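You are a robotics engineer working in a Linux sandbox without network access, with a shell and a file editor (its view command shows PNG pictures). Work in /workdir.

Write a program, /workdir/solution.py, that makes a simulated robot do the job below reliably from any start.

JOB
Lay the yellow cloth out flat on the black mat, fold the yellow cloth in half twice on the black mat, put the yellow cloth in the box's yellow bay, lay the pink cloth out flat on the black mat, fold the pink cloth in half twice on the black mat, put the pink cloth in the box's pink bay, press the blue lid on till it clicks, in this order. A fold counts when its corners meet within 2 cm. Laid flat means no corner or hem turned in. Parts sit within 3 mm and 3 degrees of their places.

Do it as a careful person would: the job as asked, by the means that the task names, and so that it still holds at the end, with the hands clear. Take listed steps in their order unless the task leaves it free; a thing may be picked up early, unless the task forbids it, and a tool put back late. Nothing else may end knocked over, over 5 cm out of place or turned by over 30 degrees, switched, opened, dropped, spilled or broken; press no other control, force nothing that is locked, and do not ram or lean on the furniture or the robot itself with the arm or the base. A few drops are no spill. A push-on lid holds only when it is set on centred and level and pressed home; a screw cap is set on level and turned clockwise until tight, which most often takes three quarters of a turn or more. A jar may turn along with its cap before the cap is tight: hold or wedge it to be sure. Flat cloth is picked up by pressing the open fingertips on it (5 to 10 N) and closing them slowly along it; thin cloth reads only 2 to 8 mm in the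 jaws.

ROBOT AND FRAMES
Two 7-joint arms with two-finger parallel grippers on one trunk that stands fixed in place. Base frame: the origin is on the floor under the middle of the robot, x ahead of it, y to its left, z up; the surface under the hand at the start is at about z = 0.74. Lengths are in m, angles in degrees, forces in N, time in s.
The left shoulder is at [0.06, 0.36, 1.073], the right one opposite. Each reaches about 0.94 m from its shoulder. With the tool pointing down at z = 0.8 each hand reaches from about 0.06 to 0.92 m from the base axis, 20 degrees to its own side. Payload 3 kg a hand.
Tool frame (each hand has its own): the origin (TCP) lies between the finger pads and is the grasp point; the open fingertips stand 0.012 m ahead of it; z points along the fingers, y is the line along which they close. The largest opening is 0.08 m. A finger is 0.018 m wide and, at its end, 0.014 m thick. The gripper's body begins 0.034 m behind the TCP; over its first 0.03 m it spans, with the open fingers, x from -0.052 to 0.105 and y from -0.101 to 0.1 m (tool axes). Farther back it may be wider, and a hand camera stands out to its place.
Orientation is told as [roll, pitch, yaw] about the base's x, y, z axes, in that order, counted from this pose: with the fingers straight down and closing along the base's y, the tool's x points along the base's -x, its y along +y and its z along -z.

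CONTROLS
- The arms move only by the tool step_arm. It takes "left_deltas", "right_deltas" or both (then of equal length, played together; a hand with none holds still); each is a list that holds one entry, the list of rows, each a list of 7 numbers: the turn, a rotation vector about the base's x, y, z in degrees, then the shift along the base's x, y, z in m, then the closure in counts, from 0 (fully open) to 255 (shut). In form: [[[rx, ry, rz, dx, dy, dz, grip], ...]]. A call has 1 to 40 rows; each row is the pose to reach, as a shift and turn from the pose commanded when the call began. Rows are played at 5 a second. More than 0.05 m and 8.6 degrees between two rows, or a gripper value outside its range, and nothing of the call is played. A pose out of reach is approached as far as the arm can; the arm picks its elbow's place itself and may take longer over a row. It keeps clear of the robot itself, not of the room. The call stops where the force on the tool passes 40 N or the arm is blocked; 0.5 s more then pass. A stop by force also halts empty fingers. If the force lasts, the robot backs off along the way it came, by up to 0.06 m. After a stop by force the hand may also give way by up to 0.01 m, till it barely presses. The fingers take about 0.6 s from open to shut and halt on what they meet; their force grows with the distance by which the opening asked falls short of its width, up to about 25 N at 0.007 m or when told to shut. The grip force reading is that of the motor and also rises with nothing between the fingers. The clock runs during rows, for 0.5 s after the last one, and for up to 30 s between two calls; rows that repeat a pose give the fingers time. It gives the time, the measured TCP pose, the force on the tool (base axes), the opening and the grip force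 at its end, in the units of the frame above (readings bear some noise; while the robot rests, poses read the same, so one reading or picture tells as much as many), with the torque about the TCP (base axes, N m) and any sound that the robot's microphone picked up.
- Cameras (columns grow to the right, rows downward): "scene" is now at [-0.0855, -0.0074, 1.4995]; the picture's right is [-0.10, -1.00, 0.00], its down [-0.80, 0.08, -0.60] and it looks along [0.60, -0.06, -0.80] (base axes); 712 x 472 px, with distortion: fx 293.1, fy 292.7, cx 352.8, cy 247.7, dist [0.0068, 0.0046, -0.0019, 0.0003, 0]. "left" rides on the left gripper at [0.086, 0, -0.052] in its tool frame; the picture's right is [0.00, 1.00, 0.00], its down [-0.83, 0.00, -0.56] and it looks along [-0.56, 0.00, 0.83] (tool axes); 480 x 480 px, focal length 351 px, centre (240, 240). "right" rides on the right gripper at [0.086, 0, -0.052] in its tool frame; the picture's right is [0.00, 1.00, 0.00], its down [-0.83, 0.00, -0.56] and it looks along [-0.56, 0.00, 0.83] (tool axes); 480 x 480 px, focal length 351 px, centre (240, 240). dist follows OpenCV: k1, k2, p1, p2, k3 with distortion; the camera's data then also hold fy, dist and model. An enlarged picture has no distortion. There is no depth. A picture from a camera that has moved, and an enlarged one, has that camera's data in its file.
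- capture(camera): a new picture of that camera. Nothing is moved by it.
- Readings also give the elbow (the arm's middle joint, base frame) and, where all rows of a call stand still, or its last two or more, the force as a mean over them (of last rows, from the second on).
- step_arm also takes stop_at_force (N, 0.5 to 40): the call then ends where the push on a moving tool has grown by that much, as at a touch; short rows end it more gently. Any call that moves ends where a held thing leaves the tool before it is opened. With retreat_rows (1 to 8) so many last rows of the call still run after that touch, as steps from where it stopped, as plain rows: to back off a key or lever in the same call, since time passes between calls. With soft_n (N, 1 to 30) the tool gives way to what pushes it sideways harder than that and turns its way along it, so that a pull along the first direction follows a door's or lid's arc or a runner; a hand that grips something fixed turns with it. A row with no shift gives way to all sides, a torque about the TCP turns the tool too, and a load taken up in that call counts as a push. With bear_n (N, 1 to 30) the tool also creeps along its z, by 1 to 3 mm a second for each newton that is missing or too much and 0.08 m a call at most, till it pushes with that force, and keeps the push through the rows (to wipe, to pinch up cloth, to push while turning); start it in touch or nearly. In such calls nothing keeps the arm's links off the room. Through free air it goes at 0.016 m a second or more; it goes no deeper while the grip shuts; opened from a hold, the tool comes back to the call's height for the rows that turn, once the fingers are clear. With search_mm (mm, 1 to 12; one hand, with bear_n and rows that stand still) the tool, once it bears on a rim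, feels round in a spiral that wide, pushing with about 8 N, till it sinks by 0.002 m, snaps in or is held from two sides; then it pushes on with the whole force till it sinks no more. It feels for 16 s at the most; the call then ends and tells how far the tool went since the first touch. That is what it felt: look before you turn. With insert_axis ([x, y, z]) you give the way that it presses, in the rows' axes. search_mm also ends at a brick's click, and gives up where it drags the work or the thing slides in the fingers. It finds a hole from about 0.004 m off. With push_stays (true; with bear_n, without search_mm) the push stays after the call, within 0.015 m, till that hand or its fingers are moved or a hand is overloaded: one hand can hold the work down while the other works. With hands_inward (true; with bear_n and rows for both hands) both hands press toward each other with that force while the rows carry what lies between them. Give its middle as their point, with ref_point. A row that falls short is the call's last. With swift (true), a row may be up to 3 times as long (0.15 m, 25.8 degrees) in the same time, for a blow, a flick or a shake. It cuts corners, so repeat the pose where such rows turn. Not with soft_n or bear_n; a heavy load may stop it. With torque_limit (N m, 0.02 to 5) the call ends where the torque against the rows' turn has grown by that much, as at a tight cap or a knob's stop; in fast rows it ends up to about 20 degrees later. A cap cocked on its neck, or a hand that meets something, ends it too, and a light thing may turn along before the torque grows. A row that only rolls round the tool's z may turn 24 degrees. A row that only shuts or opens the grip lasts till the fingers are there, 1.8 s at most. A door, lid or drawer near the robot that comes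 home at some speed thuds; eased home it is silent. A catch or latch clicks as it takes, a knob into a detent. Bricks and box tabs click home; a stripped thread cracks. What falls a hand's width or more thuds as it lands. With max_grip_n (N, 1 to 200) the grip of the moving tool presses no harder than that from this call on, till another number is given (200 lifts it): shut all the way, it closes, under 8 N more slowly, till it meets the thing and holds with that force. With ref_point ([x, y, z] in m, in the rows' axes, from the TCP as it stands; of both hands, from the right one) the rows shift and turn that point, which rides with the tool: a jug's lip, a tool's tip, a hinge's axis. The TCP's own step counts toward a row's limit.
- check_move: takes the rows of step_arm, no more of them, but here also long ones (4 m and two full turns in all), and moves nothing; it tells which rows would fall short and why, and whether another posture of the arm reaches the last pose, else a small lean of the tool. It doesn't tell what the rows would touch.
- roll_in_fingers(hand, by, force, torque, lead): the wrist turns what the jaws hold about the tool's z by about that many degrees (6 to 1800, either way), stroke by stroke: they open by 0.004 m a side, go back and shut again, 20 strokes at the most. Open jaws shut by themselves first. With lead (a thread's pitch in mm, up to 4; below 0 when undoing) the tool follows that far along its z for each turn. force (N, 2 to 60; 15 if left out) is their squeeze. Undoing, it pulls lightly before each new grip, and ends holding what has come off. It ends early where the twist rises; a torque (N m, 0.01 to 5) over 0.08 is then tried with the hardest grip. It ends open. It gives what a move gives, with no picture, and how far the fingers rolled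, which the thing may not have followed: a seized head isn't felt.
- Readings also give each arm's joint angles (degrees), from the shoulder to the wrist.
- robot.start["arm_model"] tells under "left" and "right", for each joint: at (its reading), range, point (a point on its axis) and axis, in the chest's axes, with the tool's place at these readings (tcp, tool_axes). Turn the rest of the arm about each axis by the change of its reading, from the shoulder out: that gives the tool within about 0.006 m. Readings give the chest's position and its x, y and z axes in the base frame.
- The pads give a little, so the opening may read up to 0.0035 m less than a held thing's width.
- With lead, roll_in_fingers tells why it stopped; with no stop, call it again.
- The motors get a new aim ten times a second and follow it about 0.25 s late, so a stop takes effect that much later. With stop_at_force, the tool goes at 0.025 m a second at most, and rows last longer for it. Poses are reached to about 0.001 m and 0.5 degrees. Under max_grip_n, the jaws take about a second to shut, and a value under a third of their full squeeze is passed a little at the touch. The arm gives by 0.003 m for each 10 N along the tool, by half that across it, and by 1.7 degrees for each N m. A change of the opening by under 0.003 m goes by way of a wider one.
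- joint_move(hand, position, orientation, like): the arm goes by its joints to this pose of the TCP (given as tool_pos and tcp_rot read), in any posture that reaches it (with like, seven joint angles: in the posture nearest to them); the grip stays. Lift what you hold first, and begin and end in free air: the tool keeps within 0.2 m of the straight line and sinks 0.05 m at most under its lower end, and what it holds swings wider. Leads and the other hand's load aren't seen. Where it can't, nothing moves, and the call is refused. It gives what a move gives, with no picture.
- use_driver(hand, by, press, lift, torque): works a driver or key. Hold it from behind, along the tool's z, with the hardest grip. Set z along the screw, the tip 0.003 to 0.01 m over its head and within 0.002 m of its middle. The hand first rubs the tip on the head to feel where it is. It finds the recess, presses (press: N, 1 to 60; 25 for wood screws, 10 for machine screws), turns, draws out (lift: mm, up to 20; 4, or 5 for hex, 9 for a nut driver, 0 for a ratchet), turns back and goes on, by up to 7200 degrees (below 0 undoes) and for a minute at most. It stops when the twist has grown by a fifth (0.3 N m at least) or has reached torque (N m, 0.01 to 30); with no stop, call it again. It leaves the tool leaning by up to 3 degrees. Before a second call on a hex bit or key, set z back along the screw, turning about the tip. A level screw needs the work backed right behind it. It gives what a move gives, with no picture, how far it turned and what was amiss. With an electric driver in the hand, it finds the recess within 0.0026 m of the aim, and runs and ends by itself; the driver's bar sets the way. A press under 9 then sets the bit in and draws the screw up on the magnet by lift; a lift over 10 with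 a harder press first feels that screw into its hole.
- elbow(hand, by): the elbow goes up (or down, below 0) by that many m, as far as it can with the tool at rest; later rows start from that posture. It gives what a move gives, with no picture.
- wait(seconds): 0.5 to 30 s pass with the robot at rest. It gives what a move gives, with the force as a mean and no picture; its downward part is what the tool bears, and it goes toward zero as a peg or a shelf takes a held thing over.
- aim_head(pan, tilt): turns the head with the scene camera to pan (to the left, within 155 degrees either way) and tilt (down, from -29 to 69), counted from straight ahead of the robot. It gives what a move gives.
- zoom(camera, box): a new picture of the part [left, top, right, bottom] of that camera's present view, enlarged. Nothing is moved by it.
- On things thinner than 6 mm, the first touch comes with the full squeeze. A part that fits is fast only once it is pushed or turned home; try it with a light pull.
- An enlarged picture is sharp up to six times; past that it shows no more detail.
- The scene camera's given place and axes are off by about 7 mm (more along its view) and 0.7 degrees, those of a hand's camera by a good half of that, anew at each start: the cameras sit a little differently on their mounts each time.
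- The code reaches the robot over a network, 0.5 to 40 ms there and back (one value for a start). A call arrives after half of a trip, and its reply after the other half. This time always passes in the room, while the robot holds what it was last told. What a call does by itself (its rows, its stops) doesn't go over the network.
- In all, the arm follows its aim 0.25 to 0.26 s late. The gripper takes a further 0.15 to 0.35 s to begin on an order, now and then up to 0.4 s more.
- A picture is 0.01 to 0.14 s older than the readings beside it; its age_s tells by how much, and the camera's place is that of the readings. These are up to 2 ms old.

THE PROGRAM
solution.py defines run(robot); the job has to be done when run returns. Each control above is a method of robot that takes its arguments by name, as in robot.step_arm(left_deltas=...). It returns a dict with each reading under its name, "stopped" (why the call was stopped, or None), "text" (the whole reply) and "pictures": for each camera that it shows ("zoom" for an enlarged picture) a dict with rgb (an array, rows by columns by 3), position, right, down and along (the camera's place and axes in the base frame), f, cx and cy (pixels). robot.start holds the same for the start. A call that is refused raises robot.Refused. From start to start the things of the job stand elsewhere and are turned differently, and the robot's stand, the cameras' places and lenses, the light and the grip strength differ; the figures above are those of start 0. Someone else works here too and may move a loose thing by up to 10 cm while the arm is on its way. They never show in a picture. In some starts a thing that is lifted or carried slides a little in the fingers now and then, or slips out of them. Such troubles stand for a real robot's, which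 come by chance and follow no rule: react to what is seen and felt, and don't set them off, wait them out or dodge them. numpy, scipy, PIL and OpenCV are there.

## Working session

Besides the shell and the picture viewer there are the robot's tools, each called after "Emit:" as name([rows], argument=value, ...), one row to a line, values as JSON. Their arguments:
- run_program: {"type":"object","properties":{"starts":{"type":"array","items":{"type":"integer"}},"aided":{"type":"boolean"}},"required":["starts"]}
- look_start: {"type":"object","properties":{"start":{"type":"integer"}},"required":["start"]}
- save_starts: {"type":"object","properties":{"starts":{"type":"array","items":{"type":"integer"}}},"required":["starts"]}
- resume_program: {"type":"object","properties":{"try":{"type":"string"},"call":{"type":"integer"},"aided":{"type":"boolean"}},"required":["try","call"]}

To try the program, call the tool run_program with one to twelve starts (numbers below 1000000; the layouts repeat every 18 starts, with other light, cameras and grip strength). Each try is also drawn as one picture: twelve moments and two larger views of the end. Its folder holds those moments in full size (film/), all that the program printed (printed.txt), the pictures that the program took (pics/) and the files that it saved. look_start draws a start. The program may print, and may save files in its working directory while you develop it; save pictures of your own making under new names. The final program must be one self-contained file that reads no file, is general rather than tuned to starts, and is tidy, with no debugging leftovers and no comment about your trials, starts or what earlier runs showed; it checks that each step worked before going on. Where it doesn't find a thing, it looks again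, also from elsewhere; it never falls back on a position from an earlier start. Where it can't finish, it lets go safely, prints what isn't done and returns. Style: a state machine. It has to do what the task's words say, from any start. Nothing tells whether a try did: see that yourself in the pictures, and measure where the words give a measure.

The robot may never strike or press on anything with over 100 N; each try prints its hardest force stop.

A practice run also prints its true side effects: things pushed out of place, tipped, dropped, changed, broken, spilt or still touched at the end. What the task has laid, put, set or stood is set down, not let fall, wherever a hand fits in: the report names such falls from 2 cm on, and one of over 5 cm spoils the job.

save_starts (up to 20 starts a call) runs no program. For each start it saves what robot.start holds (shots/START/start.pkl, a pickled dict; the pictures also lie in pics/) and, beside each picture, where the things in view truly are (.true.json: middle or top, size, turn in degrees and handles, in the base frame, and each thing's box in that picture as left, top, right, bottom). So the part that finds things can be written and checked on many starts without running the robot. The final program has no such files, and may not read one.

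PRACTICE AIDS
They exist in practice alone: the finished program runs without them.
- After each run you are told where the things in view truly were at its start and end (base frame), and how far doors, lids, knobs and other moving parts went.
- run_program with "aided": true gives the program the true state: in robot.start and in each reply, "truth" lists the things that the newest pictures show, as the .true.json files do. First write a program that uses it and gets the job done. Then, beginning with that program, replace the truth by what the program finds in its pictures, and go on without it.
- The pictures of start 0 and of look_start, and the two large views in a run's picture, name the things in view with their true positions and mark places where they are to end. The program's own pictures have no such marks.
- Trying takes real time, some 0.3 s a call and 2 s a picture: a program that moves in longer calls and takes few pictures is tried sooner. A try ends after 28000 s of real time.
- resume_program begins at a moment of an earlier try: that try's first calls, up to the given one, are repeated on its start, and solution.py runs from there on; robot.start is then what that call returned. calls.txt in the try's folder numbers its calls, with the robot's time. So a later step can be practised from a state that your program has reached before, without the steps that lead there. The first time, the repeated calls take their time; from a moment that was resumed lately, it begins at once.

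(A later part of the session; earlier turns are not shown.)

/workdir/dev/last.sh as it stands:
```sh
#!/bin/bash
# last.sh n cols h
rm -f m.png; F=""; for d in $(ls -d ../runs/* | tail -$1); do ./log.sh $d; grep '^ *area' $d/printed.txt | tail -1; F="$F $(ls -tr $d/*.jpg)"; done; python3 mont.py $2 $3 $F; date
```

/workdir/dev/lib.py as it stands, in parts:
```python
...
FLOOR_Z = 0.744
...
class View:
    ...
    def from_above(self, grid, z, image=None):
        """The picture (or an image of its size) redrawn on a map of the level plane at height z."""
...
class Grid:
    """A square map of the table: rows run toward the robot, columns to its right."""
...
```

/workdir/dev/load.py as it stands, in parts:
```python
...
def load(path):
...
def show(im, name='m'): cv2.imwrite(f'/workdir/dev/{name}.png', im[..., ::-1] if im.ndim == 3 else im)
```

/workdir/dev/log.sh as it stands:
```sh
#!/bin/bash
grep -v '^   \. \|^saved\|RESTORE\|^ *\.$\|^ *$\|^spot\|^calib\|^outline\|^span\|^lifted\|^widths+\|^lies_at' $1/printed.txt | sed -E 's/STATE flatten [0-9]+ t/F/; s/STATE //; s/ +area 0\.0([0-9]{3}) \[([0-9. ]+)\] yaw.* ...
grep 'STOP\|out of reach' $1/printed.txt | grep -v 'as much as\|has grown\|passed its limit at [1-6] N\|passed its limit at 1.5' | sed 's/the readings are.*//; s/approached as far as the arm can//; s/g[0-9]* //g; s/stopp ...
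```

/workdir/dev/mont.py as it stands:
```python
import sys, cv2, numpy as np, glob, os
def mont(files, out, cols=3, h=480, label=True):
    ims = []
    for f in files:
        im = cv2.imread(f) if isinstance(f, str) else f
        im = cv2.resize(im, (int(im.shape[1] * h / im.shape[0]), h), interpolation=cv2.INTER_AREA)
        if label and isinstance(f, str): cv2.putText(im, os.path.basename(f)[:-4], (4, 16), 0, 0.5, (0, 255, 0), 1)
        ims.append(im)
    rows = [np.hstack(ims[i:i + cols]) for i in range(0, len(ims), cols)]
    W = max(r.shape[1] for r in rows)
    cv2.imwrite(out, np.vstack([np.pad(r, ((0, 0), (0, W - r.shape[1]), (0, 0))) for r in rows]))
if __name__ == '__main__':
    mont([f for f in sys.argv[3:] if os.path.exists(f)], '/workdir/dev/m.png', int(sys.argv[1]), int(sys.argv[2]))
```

Emit:
resume_program(try="122_start1", call=336)

```text
start 1: the program ran to its end; ended at 406 s after 35 calls; force stops 1, the hardest at 40 N; side effects: none; picture: runs/128_start1/film.png
truly, at the start (base frame, m): yellow cloth middle [0.449, 0.402, 0.761]; black mat top [0.545, 0.07, 0.742], turned -90.0 degrees; box's yellow bay top [0.467, -0.205, 0.744], turned -90.0 degrees; pink cloth middle [0.72, 0.404, 0.755]; box's pink bay top [0.642, -0.205, 0.744], turned -90.0 degrees; blue lid middle [0.555, -0.412, 0.757], turned -93.0 degrees; grey wipe box middle [0.555, -0.205, 0.76], turned -90.0 degrees; folded work t-shirt middle [0.575, 0.728, 0.769], turned -89.0 degrees; folded work t-shirt middle [0.571, 0.718, 0.749], turned -91.0 degrees
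truly, at the end (base frame, m): yellow cloth middle [0.449, 0.402, 0.761]; black mat top [0.545, 0.07, 0.742], turned -90.0 degrees; box's yellow bay top [0.467, -0.205, 0.744], turned -90.0 degrees; pink cloth middle [0.648, -0.221, 0.758]; box's pink bay top [0.642, -0.205, 0.744], turned -90.0 degrees; blue lid middle [0.555, -0.412, 0.757], turned -93.0 degrees; grey wipe box middle [0.555, -0.205, 0.76], turned -90.0 degrees; folded work t-shirt middle [0.575, 0.728, 0.769], turned -89.0 degrees; folded work t-shirt middle [0.571, 0.718, 0.749], turned -91.0 degrees



























































































































































































































































































































































































































































































































































































































































































































































































































































































































































































































































































































































































































































































































































































































































































































































































































































































































































































































































































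






































































































































































































































































































































































































































































































































































































































































































.
```

```bash
cd /workdir/dev; ./last.sh 1 5 300
```

```text
VARIANT 0;(22, 66);a163;w [265];hang 37;

   . t=384.0 r129 L [0.454, 0.482, 1.079] [0, 0, 0] F[-1, -1, 0] w0.0802 e[-0.01, 0.43, 1.38] R [0.512, 0.032, 0.754] [0, 0, 96] F[-1, 0, 0] w0.0385 e[0.26, -0.19, 1.27] {'bear_n': 5, 'max_grip_n': 9} STOP: row 1 (right hand):  at
   area 0.0163 [0.1307 0.1291] yaw -40 fill 0.969 at [0.507 0.101]
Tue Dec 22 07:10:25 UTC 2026
```

View /workdir/dev/m.png

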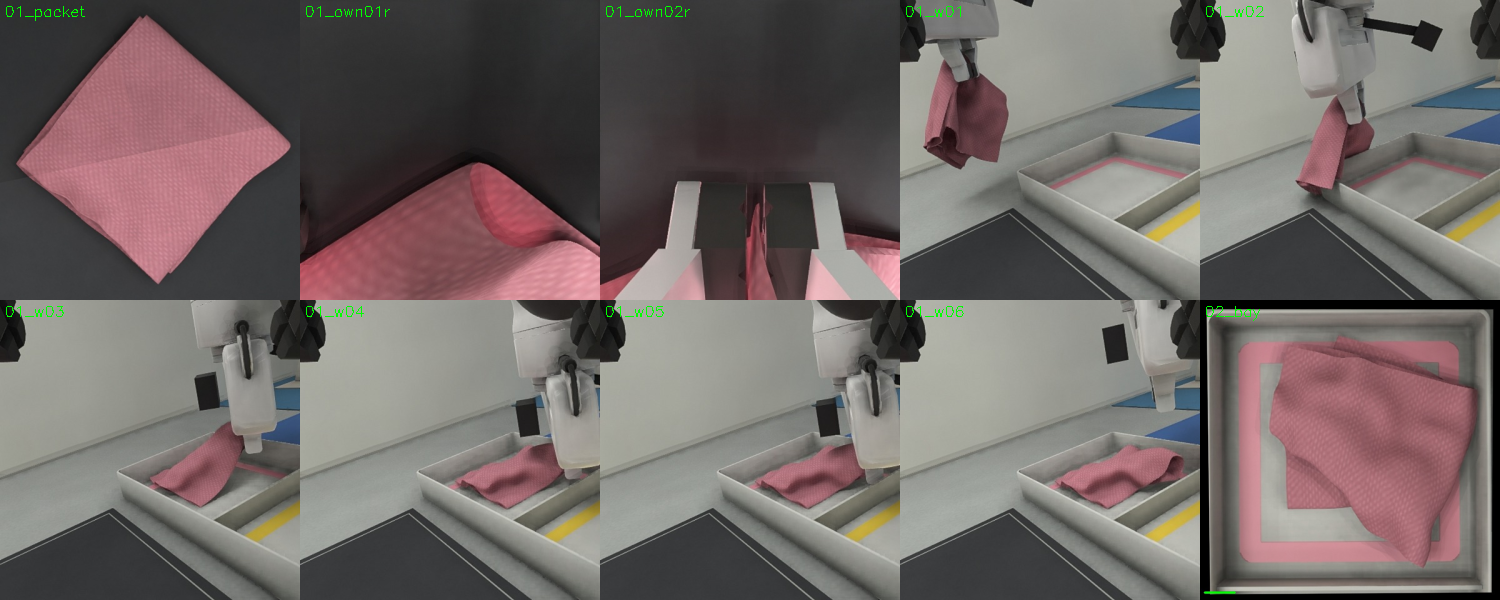

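```bash
cd /workdir/dev; cat load.py; ls ../runs/*/*inbay.pkl | wc -l; cat > t13.py <<'E'
from load import *
import glob
fs = sorted(glob.glob('../runs/*/*inbay.pkl'))
ims=[]
for f in fs:
    d = load(f)
    if "bay" not in d: continue
    if not any(k in f for k in ("093","098","119","121","122")): continue
    v, bay = d["fine"], d["bay"]
    g = Grid(bay.centre, 0.085, 0.0004)
    rgb = v.from_above(g, FLOOR_Z + 0.005)
    grey = np.log(rgb.astype(np.float32).sum(2) + 10)
    band = cv2.GaussianBlur(grey, (0,0), 1.0) - cv2.GaussianBlur(grey, (0,0), 3.0)
    ims.append(np.vstack([rgb, np.repeat(np.clip(128 + band * 2500, 0, 255).astype(np.uint8)[..., None], 3, 2)]))
show(np.hstack(ims[:5]))
E
rm -f m.png; python3 t13.py
```

```text
import pickle, cv2, numpy as np
import lib
def load(path):
    def back(o):
        if isinstance(o, tuple) and len(o) == 2 and o[0] == 'View':
            v = lib.View.__new__(lib.View); v.__dict__.update(o[1]); v.rgb = cv2.imdecode(v.rgb, 1); return v
        if isinstance(o, tuple) and len(o) == 2 and o[0] == 'Rect':
            v = lib.Rectangle.__new__(lib.Rectangle); v.__dict__.update(o[1]); return v
        if isinstance(o, (list, tuple)): return [back(i) for i in o]
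        if isinstance(o, dict): return {k: back(v) for k, v in o.items()}
        return o
    return back(pickle.load(open(path, 'rb')))
def show(im, name='m'): cv2.imwrite(f'/workdir/dev/{name}.png', im[..., ::-1] if im.ndim == 3 else im)
24Traceback (most recent call last):
  File "/workdir/dev/t13.py", line 10, in <module>
    g = Grid(bay.centre, 0.085, 0.0004)
        ^^^^
NameError: name 'Grid' is not defined
```

View /workdir/dev/m.png

```text
The path /workdir/dev/m.png does not exist. Please provide a valid path.
```

```bash
cd /workdir/dev; ls; wc -l p*.py; cat mk.sh; cat p0_dev.py; cat p8_run.py
```

```text
e30.py
e31.py
e32.py
e33.py
e34.py
e35.py
e36.py
e37.py
e38.py
e39.py
e40.py
e41.py
e42.py
e43.py
e44.py
e45.py
e46.py
e47.py
e48.py
e49.py
e50.py
e51.py
e52.py
e53.py
e54.py
e55.py
e56.py
e57.py
e58.py
kk.sh
last.sh
lib.py
lidlog.sh
load.py
log.sh
mk.sh
mont.py
old
p0_dev.py
p1_core.py
p2_cloth.py
p3_box.py
p4_plan.py
p5_hands.py
p6_judge.py
p8_run.py
p9_draw.py
show.sh
t1.py
t10.py
t11.py
t12.py
t13.py
t2.py
t3.py
t4.py
t5.py
t6.py
t7.py
t8.py
t9.py
variant.txt
xc.py
xg.py
xh.py
xk.py
xs.py
xt.py
    67 p0_dev.py
   488 p1_core.py
   302 p2_cloth.py
   135 p3_box.py
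   280 p4_plan.py
   502 p5_hands.py
    90 p6_judge.py
   229 p8_run.py
    22 p9_draw.py
  2115 total
#!/bin/bash
cd /workdir/dev
cat $(ls p[1-7]_*.py) p0_dev.py p9_draw.py > lib.py
if [ -n "$1" ]; then cat lib.py "$@" > ../solution.py; else cat lib.py p8_run.py > ../solution.py; fi
echo '
_run = run
def run(robot):
    try: _run(robot)
    except (Mishap, SystemExit) as e: print("MISHAP", e)
    finally: print("\n" * 2500 + ".")' >> ../solution.py
python3 -m py_compile ../solution.py


import pickle, time
_T0 = time.time()
CAP = [1300]; _H = []; _N = [0]; _O = [0]
def _write(name, im):
    cv2.imwrite(name + ".jpg", im[..., ::-1], [cv2.IMWRITE_JPEG_QUALITY, 92])
def trace(kind, *a):
    if kind == "step":
        arms, opt = a; l = arms.reply
        print("   . t=%.1f r%.0f" % (l["time_s"], time.time() - _T0), *["%s %s %s F%s w%.4f g%.0f e%s" % (h[0].upper(), np.round(l[h + "_tool_pos"], 3).tolist(), np.round(l[h + "_tcp_rot"]).astype(int).tolist(), np.round(l[h + "_contact_force"]).astype(int).tolist(), l[h + "_grip_width"], l[h + "_grip_force"], np.round(l[h + "_elbow"], 2).tolist()) for h in ("left", "right")], opt or "", ("STOP:" + l["stopped"][:150]) if l["stopped"] else "", *[s[:200] for s in l["text"].split("\n") if s and not s.startswith(("time_s", "left_", "right_", "chest", "head", "left joints", "right joints", "stopped in", "force stops", "stops so"))], flush=True)
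    elif kind == "STATE":
        print(kind, *a, flush=True)
        if a[-1] > CAP[0]: raise SystemExit("sim time cap")
    elif kind == "calib":
        x, r, n = a
        print("calib mat", np.round(x[:4], 4), "rms %.2f" % np.sqrt(np.mean(np.minimum(r[:-18] ** 2, 4))), n, np.round(x[4:] * 1000, 1).tolist())
    elif kind == "state":
        w = a[0]; t = w.table
        print("RESTORE", repr(dict(error={k: v.round(5).tolist() for k, v in w.eyes.error.items()}, mat=[*t.mat.centre.round(4).tolist(), round(t.mat.yaw, 2)], box=[*t.box.centre.round(4).tolist(), round(t.box.yaw, 2)])))
    elif kind == "look":
        s = a[0]; r = s.rectangle
        print("   area %.4f %s yaw %.0f fill %.3f at %s" % (s.area, r.size.round(4), r.yaw, s.area / r.size.prod(), r.centre.round(3)))
    elif kind == "shape":
        name, s = a
        if name in ("strip", "notch"):
            r = Rectangle.around(s.edge, -40)
            u, v = np.meshgrid(np.arange(-0.15, 0.15, 0.0003), np.arange(0.085, -0.085, -0.0003))
            _write("%02d_%s" % (_N[0], name), s.views[0].sample(r.at(np.stack([u, v], -1)), MAT_Z + 0.003))
        else:
            _write("%02d_%s" % (_N[0], name), s.views[0 if name == "packet" else 1].from_above(Grid(s.centre, 0.1, 0.0003), MAT_Z + 0.006))
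    elif kind == "hem":
        im = a[0].copy(); k = np.arange(0, len(im), 6)
        im[k, a[1][k]] = (0, 255, 0); im[k, a[2][k]] = (0, 0, 255)
        im = cv2.resize(im.transpose(1, 0, 2), None, fx=2.5, fy=1, interpolation=cv2.INTER_NEAREST)
        cv2.putText(im, "%.3f" % a[3], (5, 200), 0, 0.6, (255, 255, 255), 1); _O[0] += 1; _H.append(im)
        if "DEVDIR" not in globals(): _write("%02d_hem%02d" % (_N[0], _O[0]), im)
    elif kind == "corner":
        w, mid, c = a; out = unit(c - mid)
        h = "left" if mid[1] > w.table.mat.centre[1] - 0.1 else "right"
        v = w.pictures_from({h: vantage(h, np.array([*(c + out * 0.10), 0.97]), [*c, 0.748])})[0]
        z = w.eyes.zoom_on(v, with_height(Rectangle(c, 0, (0.09, 0.09)).corners(), 0.748))
        g = Grid(c - out * 0.012, 0.04, 0.00016); im = z.from_above(g, 0.748).copy()
        cv2.line(im, (10, 485), (10 + 125, 485), (0, 255, 0), 3)
        _write("%02d_corner" % _N[0], im)
    elif kind == "inbay":
        w, v, bay = a; z = w.eyes.zoom_on(v, with_height(bay.corners(0.012), FLOOR_Z)); trace("save", "inbay", dict(whole=v, fine=z, bay=bay))
        im = z.from_above(Grid(bay.centre, 0.1, 0.0003), FLOOR_Z + 0.006).copy(); cv2.line(im, (10, 650), (77, 650), (0, 255, 0), 3); _write("%02d_bay" % _N[0], im)
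    elif kind == "save":
        _N[0] += 1
        name = "%02d_%s" % (_N[0], a[0])
        def plain(o):
            if isinstance(o, View):
                d = dict(o.__dict__); d["rgb"] = cv2.imencode(".png", o.rgb)[1]; return ("View", d)
            if isinstance(o, Rectangle): return ("Rect", dict(o.__dict__))
            if isinstance(o, (list, tuple)): return [plain(i) for i in o]
            if isinstance(o, dict): return {k: plain(v) for k, v in o.items()}
            return o
        pickle.dump(plain(a[1]), open(name + ".pkl", "wb")); print("saved", name, "real %.0f" % (time.time() - _T0))
    elif kind == "own":
        _O[0] += 1; cv2.imwrite("%02d_own%02d%s.jpg" % (_N[0], _O[0], a[1][0]), a[0].eyes.zoom(a[1], [130, 200, 350, 420]).rgb[..., ::-1])
    elif kind == "hang":
        if a[0].arms.aim["left"][1] - a[0].arms.aim["right"][1] < 0.14: [_write("%02d_hang%s" % (_N[0], h[0]), a[0].eyes.zoom(h, [60, 30, 420, 390]).rgb) for h in HANDS]
    elif kind == "img":
        print("  ", a[0], _N[0]); _write("%02d_%s" % (_N[0], a[0]), a[1])
    else:
        print(kind, *[np.round(i, 4).tolist() if isinstance(i, (np.ndarray, float)) else i for i in a], flush=True)


# ---------------------------------------------------------------- the job

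class Job:
    """The state machine: each state does or checks one step and names the next state."""

    MOST_PASSES = {"survey": 3, "begin_cloth": 3, "flatten": 70, "fold_once": 10, "check_strip": 20, "fold_again": 12,
                   "check_packet": 20, "stow": 8, "check_bay": 10, "close_box": 16, "check_lid": 4}
    AFTER_MISHAP = {"fold_once": "flatten", "fold_again": "check_strip", "stow": "check_packet"}

    def __init__(self, robot):
        self.robot = robot
        self.worker = Worker(robot)
        self.cloths = ["yellow", "pink"]
        self.closed = False
        self.passes = collections.Counter()
        self.sight = None
        self.place = None
        self.record = Record()

    def run(self, state="survey"):
        while state:
            self.passes[state] += 1
            if self.passes[state] > self.MOST_PASSES[state]:
                break
            try:
                trace("STATE", state, self.passes[state], "t", round(self.worker.arms.reply["time_s"]))  # DEV
                state = getattr(self, state)()
            except (Mishap, self.robot.Refused) as trouble:
                print(f"{state}: {trouble}")
                self.let_go()
                state = self.AFTER_MISHAP.get(state, state)
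        self.report()

    def let_go(self):
        """Set down whatever is held and raise the hands."""
        worker, self.sight = self.worker, None
        self.record.mishaps += 1
        try:
            if not self.cloths and worker.holds_lid():
                worker.lay_lid_aside()
            worker.put_down()
        except (Mishap, self.robot.Refused) as trouble:
            print(f"letting go: {trouble}")

    def report(self):
        undone = [f"folding the {colour} cloth and putting it in its bay" for colour in self.cloths]
        undone += [] if self.closed else ["pressing the lid on"]
        print("Not done: " + "; ".join(undone) if undone else "Done: both cloths are folded and boxed, the lid is on.")

    def look(self):
        """Look at the cloth in work, first where it is expected."""
        place, self.place = self.worker.table.mat.centre if self.place is None else self.place, None
        self.sight = self.worker.find_cloth(self.cloths[0], place)
        trace("look", self.sight)  # DEV
        self.worker.limber_up([h for h in HANDS if self.worker.arms.cramped(h)])
        return self.sight

    def look_for_lid(self):
        hint = None if self.place is None else Rectangle(self.place, self.worker.table.box.yaw, BOX_SIZE)
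        self.place = None
        lid = self.worker.find_lid(hint)
        trace("lid", lid)  # DEV
        return lid

    # ---- the states

    def survey(self):
        worker = self.worker
        worker.table = Table(worker.find_mat(), None)
        worker.table.box = worker.find_box()
        trace("state", worker)  # DEV
        return "begin_cloth"

    def begin_cloth(self):
        self.record = Record()
        self.sight = self.worker.find_cloth(self.cloths[0])
        return "flatten"

    def flatten(self):
        """One move toward a flat cloth on the mat."""
        sight, self.sight = self.sight or self.look(), None
        if is_flat(sight) and lies_on(self.worker.table.mat, sight):
            self.sight, self.record = sight, Record()
            trace("img", "flat", draw_sight(sight))  # DEV
            return "fold_once"
        self.place = sight.centre
        if not (self.turn_corner_out(sight) or self.smooth(sight)):
            self.lay_anew(sight)
        self.place = None
        return "flatten"

    def turn_corner_out(self, sight):
        """Try the next remedy on a turned corner; False if there is no such corner or no remedy left."""
        worker, table, ear = self.worker, self.worker.table, turned_corner(sight)
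        while ear and self.record.remedies:
            remedy = self.record.remedies.pop(0)
            trace("ear", remedy, ear.corner, ear.depth)  # DEV
            trace("img", remedy, sight.views[1].from_above(Grid(ear.corner - ear.out * 0.06, 0.07, 0.0004), MAT_Z + 0.003))  # DEV
            if remedy in ("stroke", "cross-stroke"):
                if plan := table.plan_stroke(ear, *ear.hems[::1 if remedy == "stroke" else -1]):
                    worker.slide(*plan)
                    return True
            else:
                inset, axis, shift, gap = {"splay": (ear.depth + 0.011, perp(ear.out), 0.003, 0.04),
                                           "sweep": (2 * ear.depth + 0.022, ear.out, 0.03, 0.06)}[remedy]
                if plan := table.plan_parting(ear.corner - inset * ear.out, axis, shift * ear.out, gap):
                    worker.part_fingers(*plan, shift * ear.out, gap)
                    return True
        return False

    def smooth(self, sight):
        """Draw a nearly flat cloth along the mat; False if that promises nothing."""
        slide = self.record.worth_sliding(sight.area) and choose_slide(self.worker.table, sight)
        if slide:
            trace("img", "slide", draw_sight(sight, [Grip(p[:2], p[5]) for poses in slide for p in poses.values()], gap=0.0))  # DEV
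            self.record.slides.append(sight.area)
            self.worker.slide(*slide)
        return bool(slide)

    def lay_anew(self, sight):
        """Lift the cloth by the best hold that it offers, and lay it on the mat."""
        worker, table, last = self.worker, self.worker.table, self.record
        record = self.record = Record()
        tried = [] if last.slides else last.tried
        free = table.box.outside(sight.cells).min() > -0.01
        pluck = free and tried and not last.plucked and is_roll(sight) and choose_drag(table, sight, sight.flanks(), tried)
        if spread := free and not pluck and choose_spread(table, sight, tried):
            trace("img", "spread", draw_sight(sight, list(spread[0].grips.values()), edges=list(sight.edges())))  # DEV
            record.tried = [grip.xy for grip in spread[0].grips.values()]
            worker.spread(*spread, sight.centre, gentle=sight.area > 0.048)
            record.tried = [worker.arms.aim[h][:2] for h in HANDS]
        elif drag := pluck or free and choose_drag(table, sight, sight.tips, tried):
            trace("img", "pluck" if pluck else "drag", draw_sight(sight, [drag[1]], edges=list(sight.edges())))  # DEV
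            record.tried, record.plucked = [drag[1].xy], bool(pluck)
            worker.drag(*drag)
            record.tried = [worker.arms.aim[drag[0]][:2]]
        else:
            trace("img", "fetch", draw_sight(sight))  # DEV
            worker.fetch(sight)

    def fold_once(self):
        self.worker.fold_square(self.sight)
        return "check_strip"

    def check_strip(self):
        sight = self.look()
        trace("shape", "strip", sight)  # DEV
        good = is_strip(sight) and lies_on(self.worker.table.mat, sight)
        return "fold_again" if good and self.record.mishaps < 3 else "flatten"

    def fold_again(self):
        self.worker.fold_strip(self.sight)
        self.record = Record()
        return "check_packet"

    def check_packet(self):
        sight = self.look()
        trace("shape", "packet", sight)  # DEV
        good = is_packet(sight) and lies_on(self.worker.table.mat, sight)
        return "stow" if good and self.record.mishaps < 4 else "flatten"

    def stow(self):
        worker = self.worker
        trace("corner", worker, self.sight.centre, Rectangle.around(self.sight.edge, SECOND_FOLD_YAW).corners()[1])  # DEV
        worker.table.box = worker.find_box(worker.table.box)
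        worker.stow(self.sight, self.cloths[0])
        self.sight = None
        return "check_bay"

    def check_bay(self):
        worker, colour = self.worker, self.cloths[0]
        worker.table.box = worker.find_box(worker.table.box)
        bay = bay_of(worker.table.box, colour)
        view = worker.look_down(bay.centre, FLOOR_Z, bay.yaw)
        trace("inbay", worker, view, bay)  # DEV
        if not lies_in_bay(view, bay, colour):
            self.place = bay.centre
            return "flatten"
        self.cloths.pop(0)
        self.passes.clear()
        return "begin_cloth" if self.cloths else "close_box"

    def close_box(self):
        worker = self.worker
        lid = self.look_for_lid()
        if lid[2] > PLATE_Z + 0.012:
            worker.take_lid(lid)
            worker.lay_lid_aside()
            self.place = worker.table.mat.centre
            return "close_box"
        worker.table.box = worker.find_box(worker.table.box)
        worker.take_lid(lid)
        worker.arms.heard = ""
        worker.seat_lid()
        clicked = worker.press_home() or worker.press_on_handle()
        worker.leave_lid()
        self.place = worker.table.box.centre
        return "check_lid" if clicked else "close_box"

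    def check_lid(self):
        lid, box = self.look_for_lid(), self.worker.table.box
        trace("lid off", lid[:2] - box.centre, wrap(lid[5] - box.yaw, 180))  # DEV
        if abs(lid[2] - HOME_PLATE_Z) > 0.008 or lid[3:5].any():
            return "close_box"
        self.closed = True
        self.worker.go_to({})
        return None


class Record:
    """What has been tried on the cloth since its last step forward."""

    def __init__(self):
        self.tried = []
        self.slides = []
        self.remedies = ["stroke", "splay", "sweep", "cross-stroke"]
        self.plucked = False
        self.mishaps = 0

    def worth_sliding(self, area):
        """Whether the cloth is open enough for a slide, and the slides so far have helped."""
        gaining = not self.slides or (len(self.slides) < 3 and area > min(self.slides[-1] + 0.001, 0.061))
        return area > 0.047 and gaining


def run(robot):
    Job(robot).run()
```

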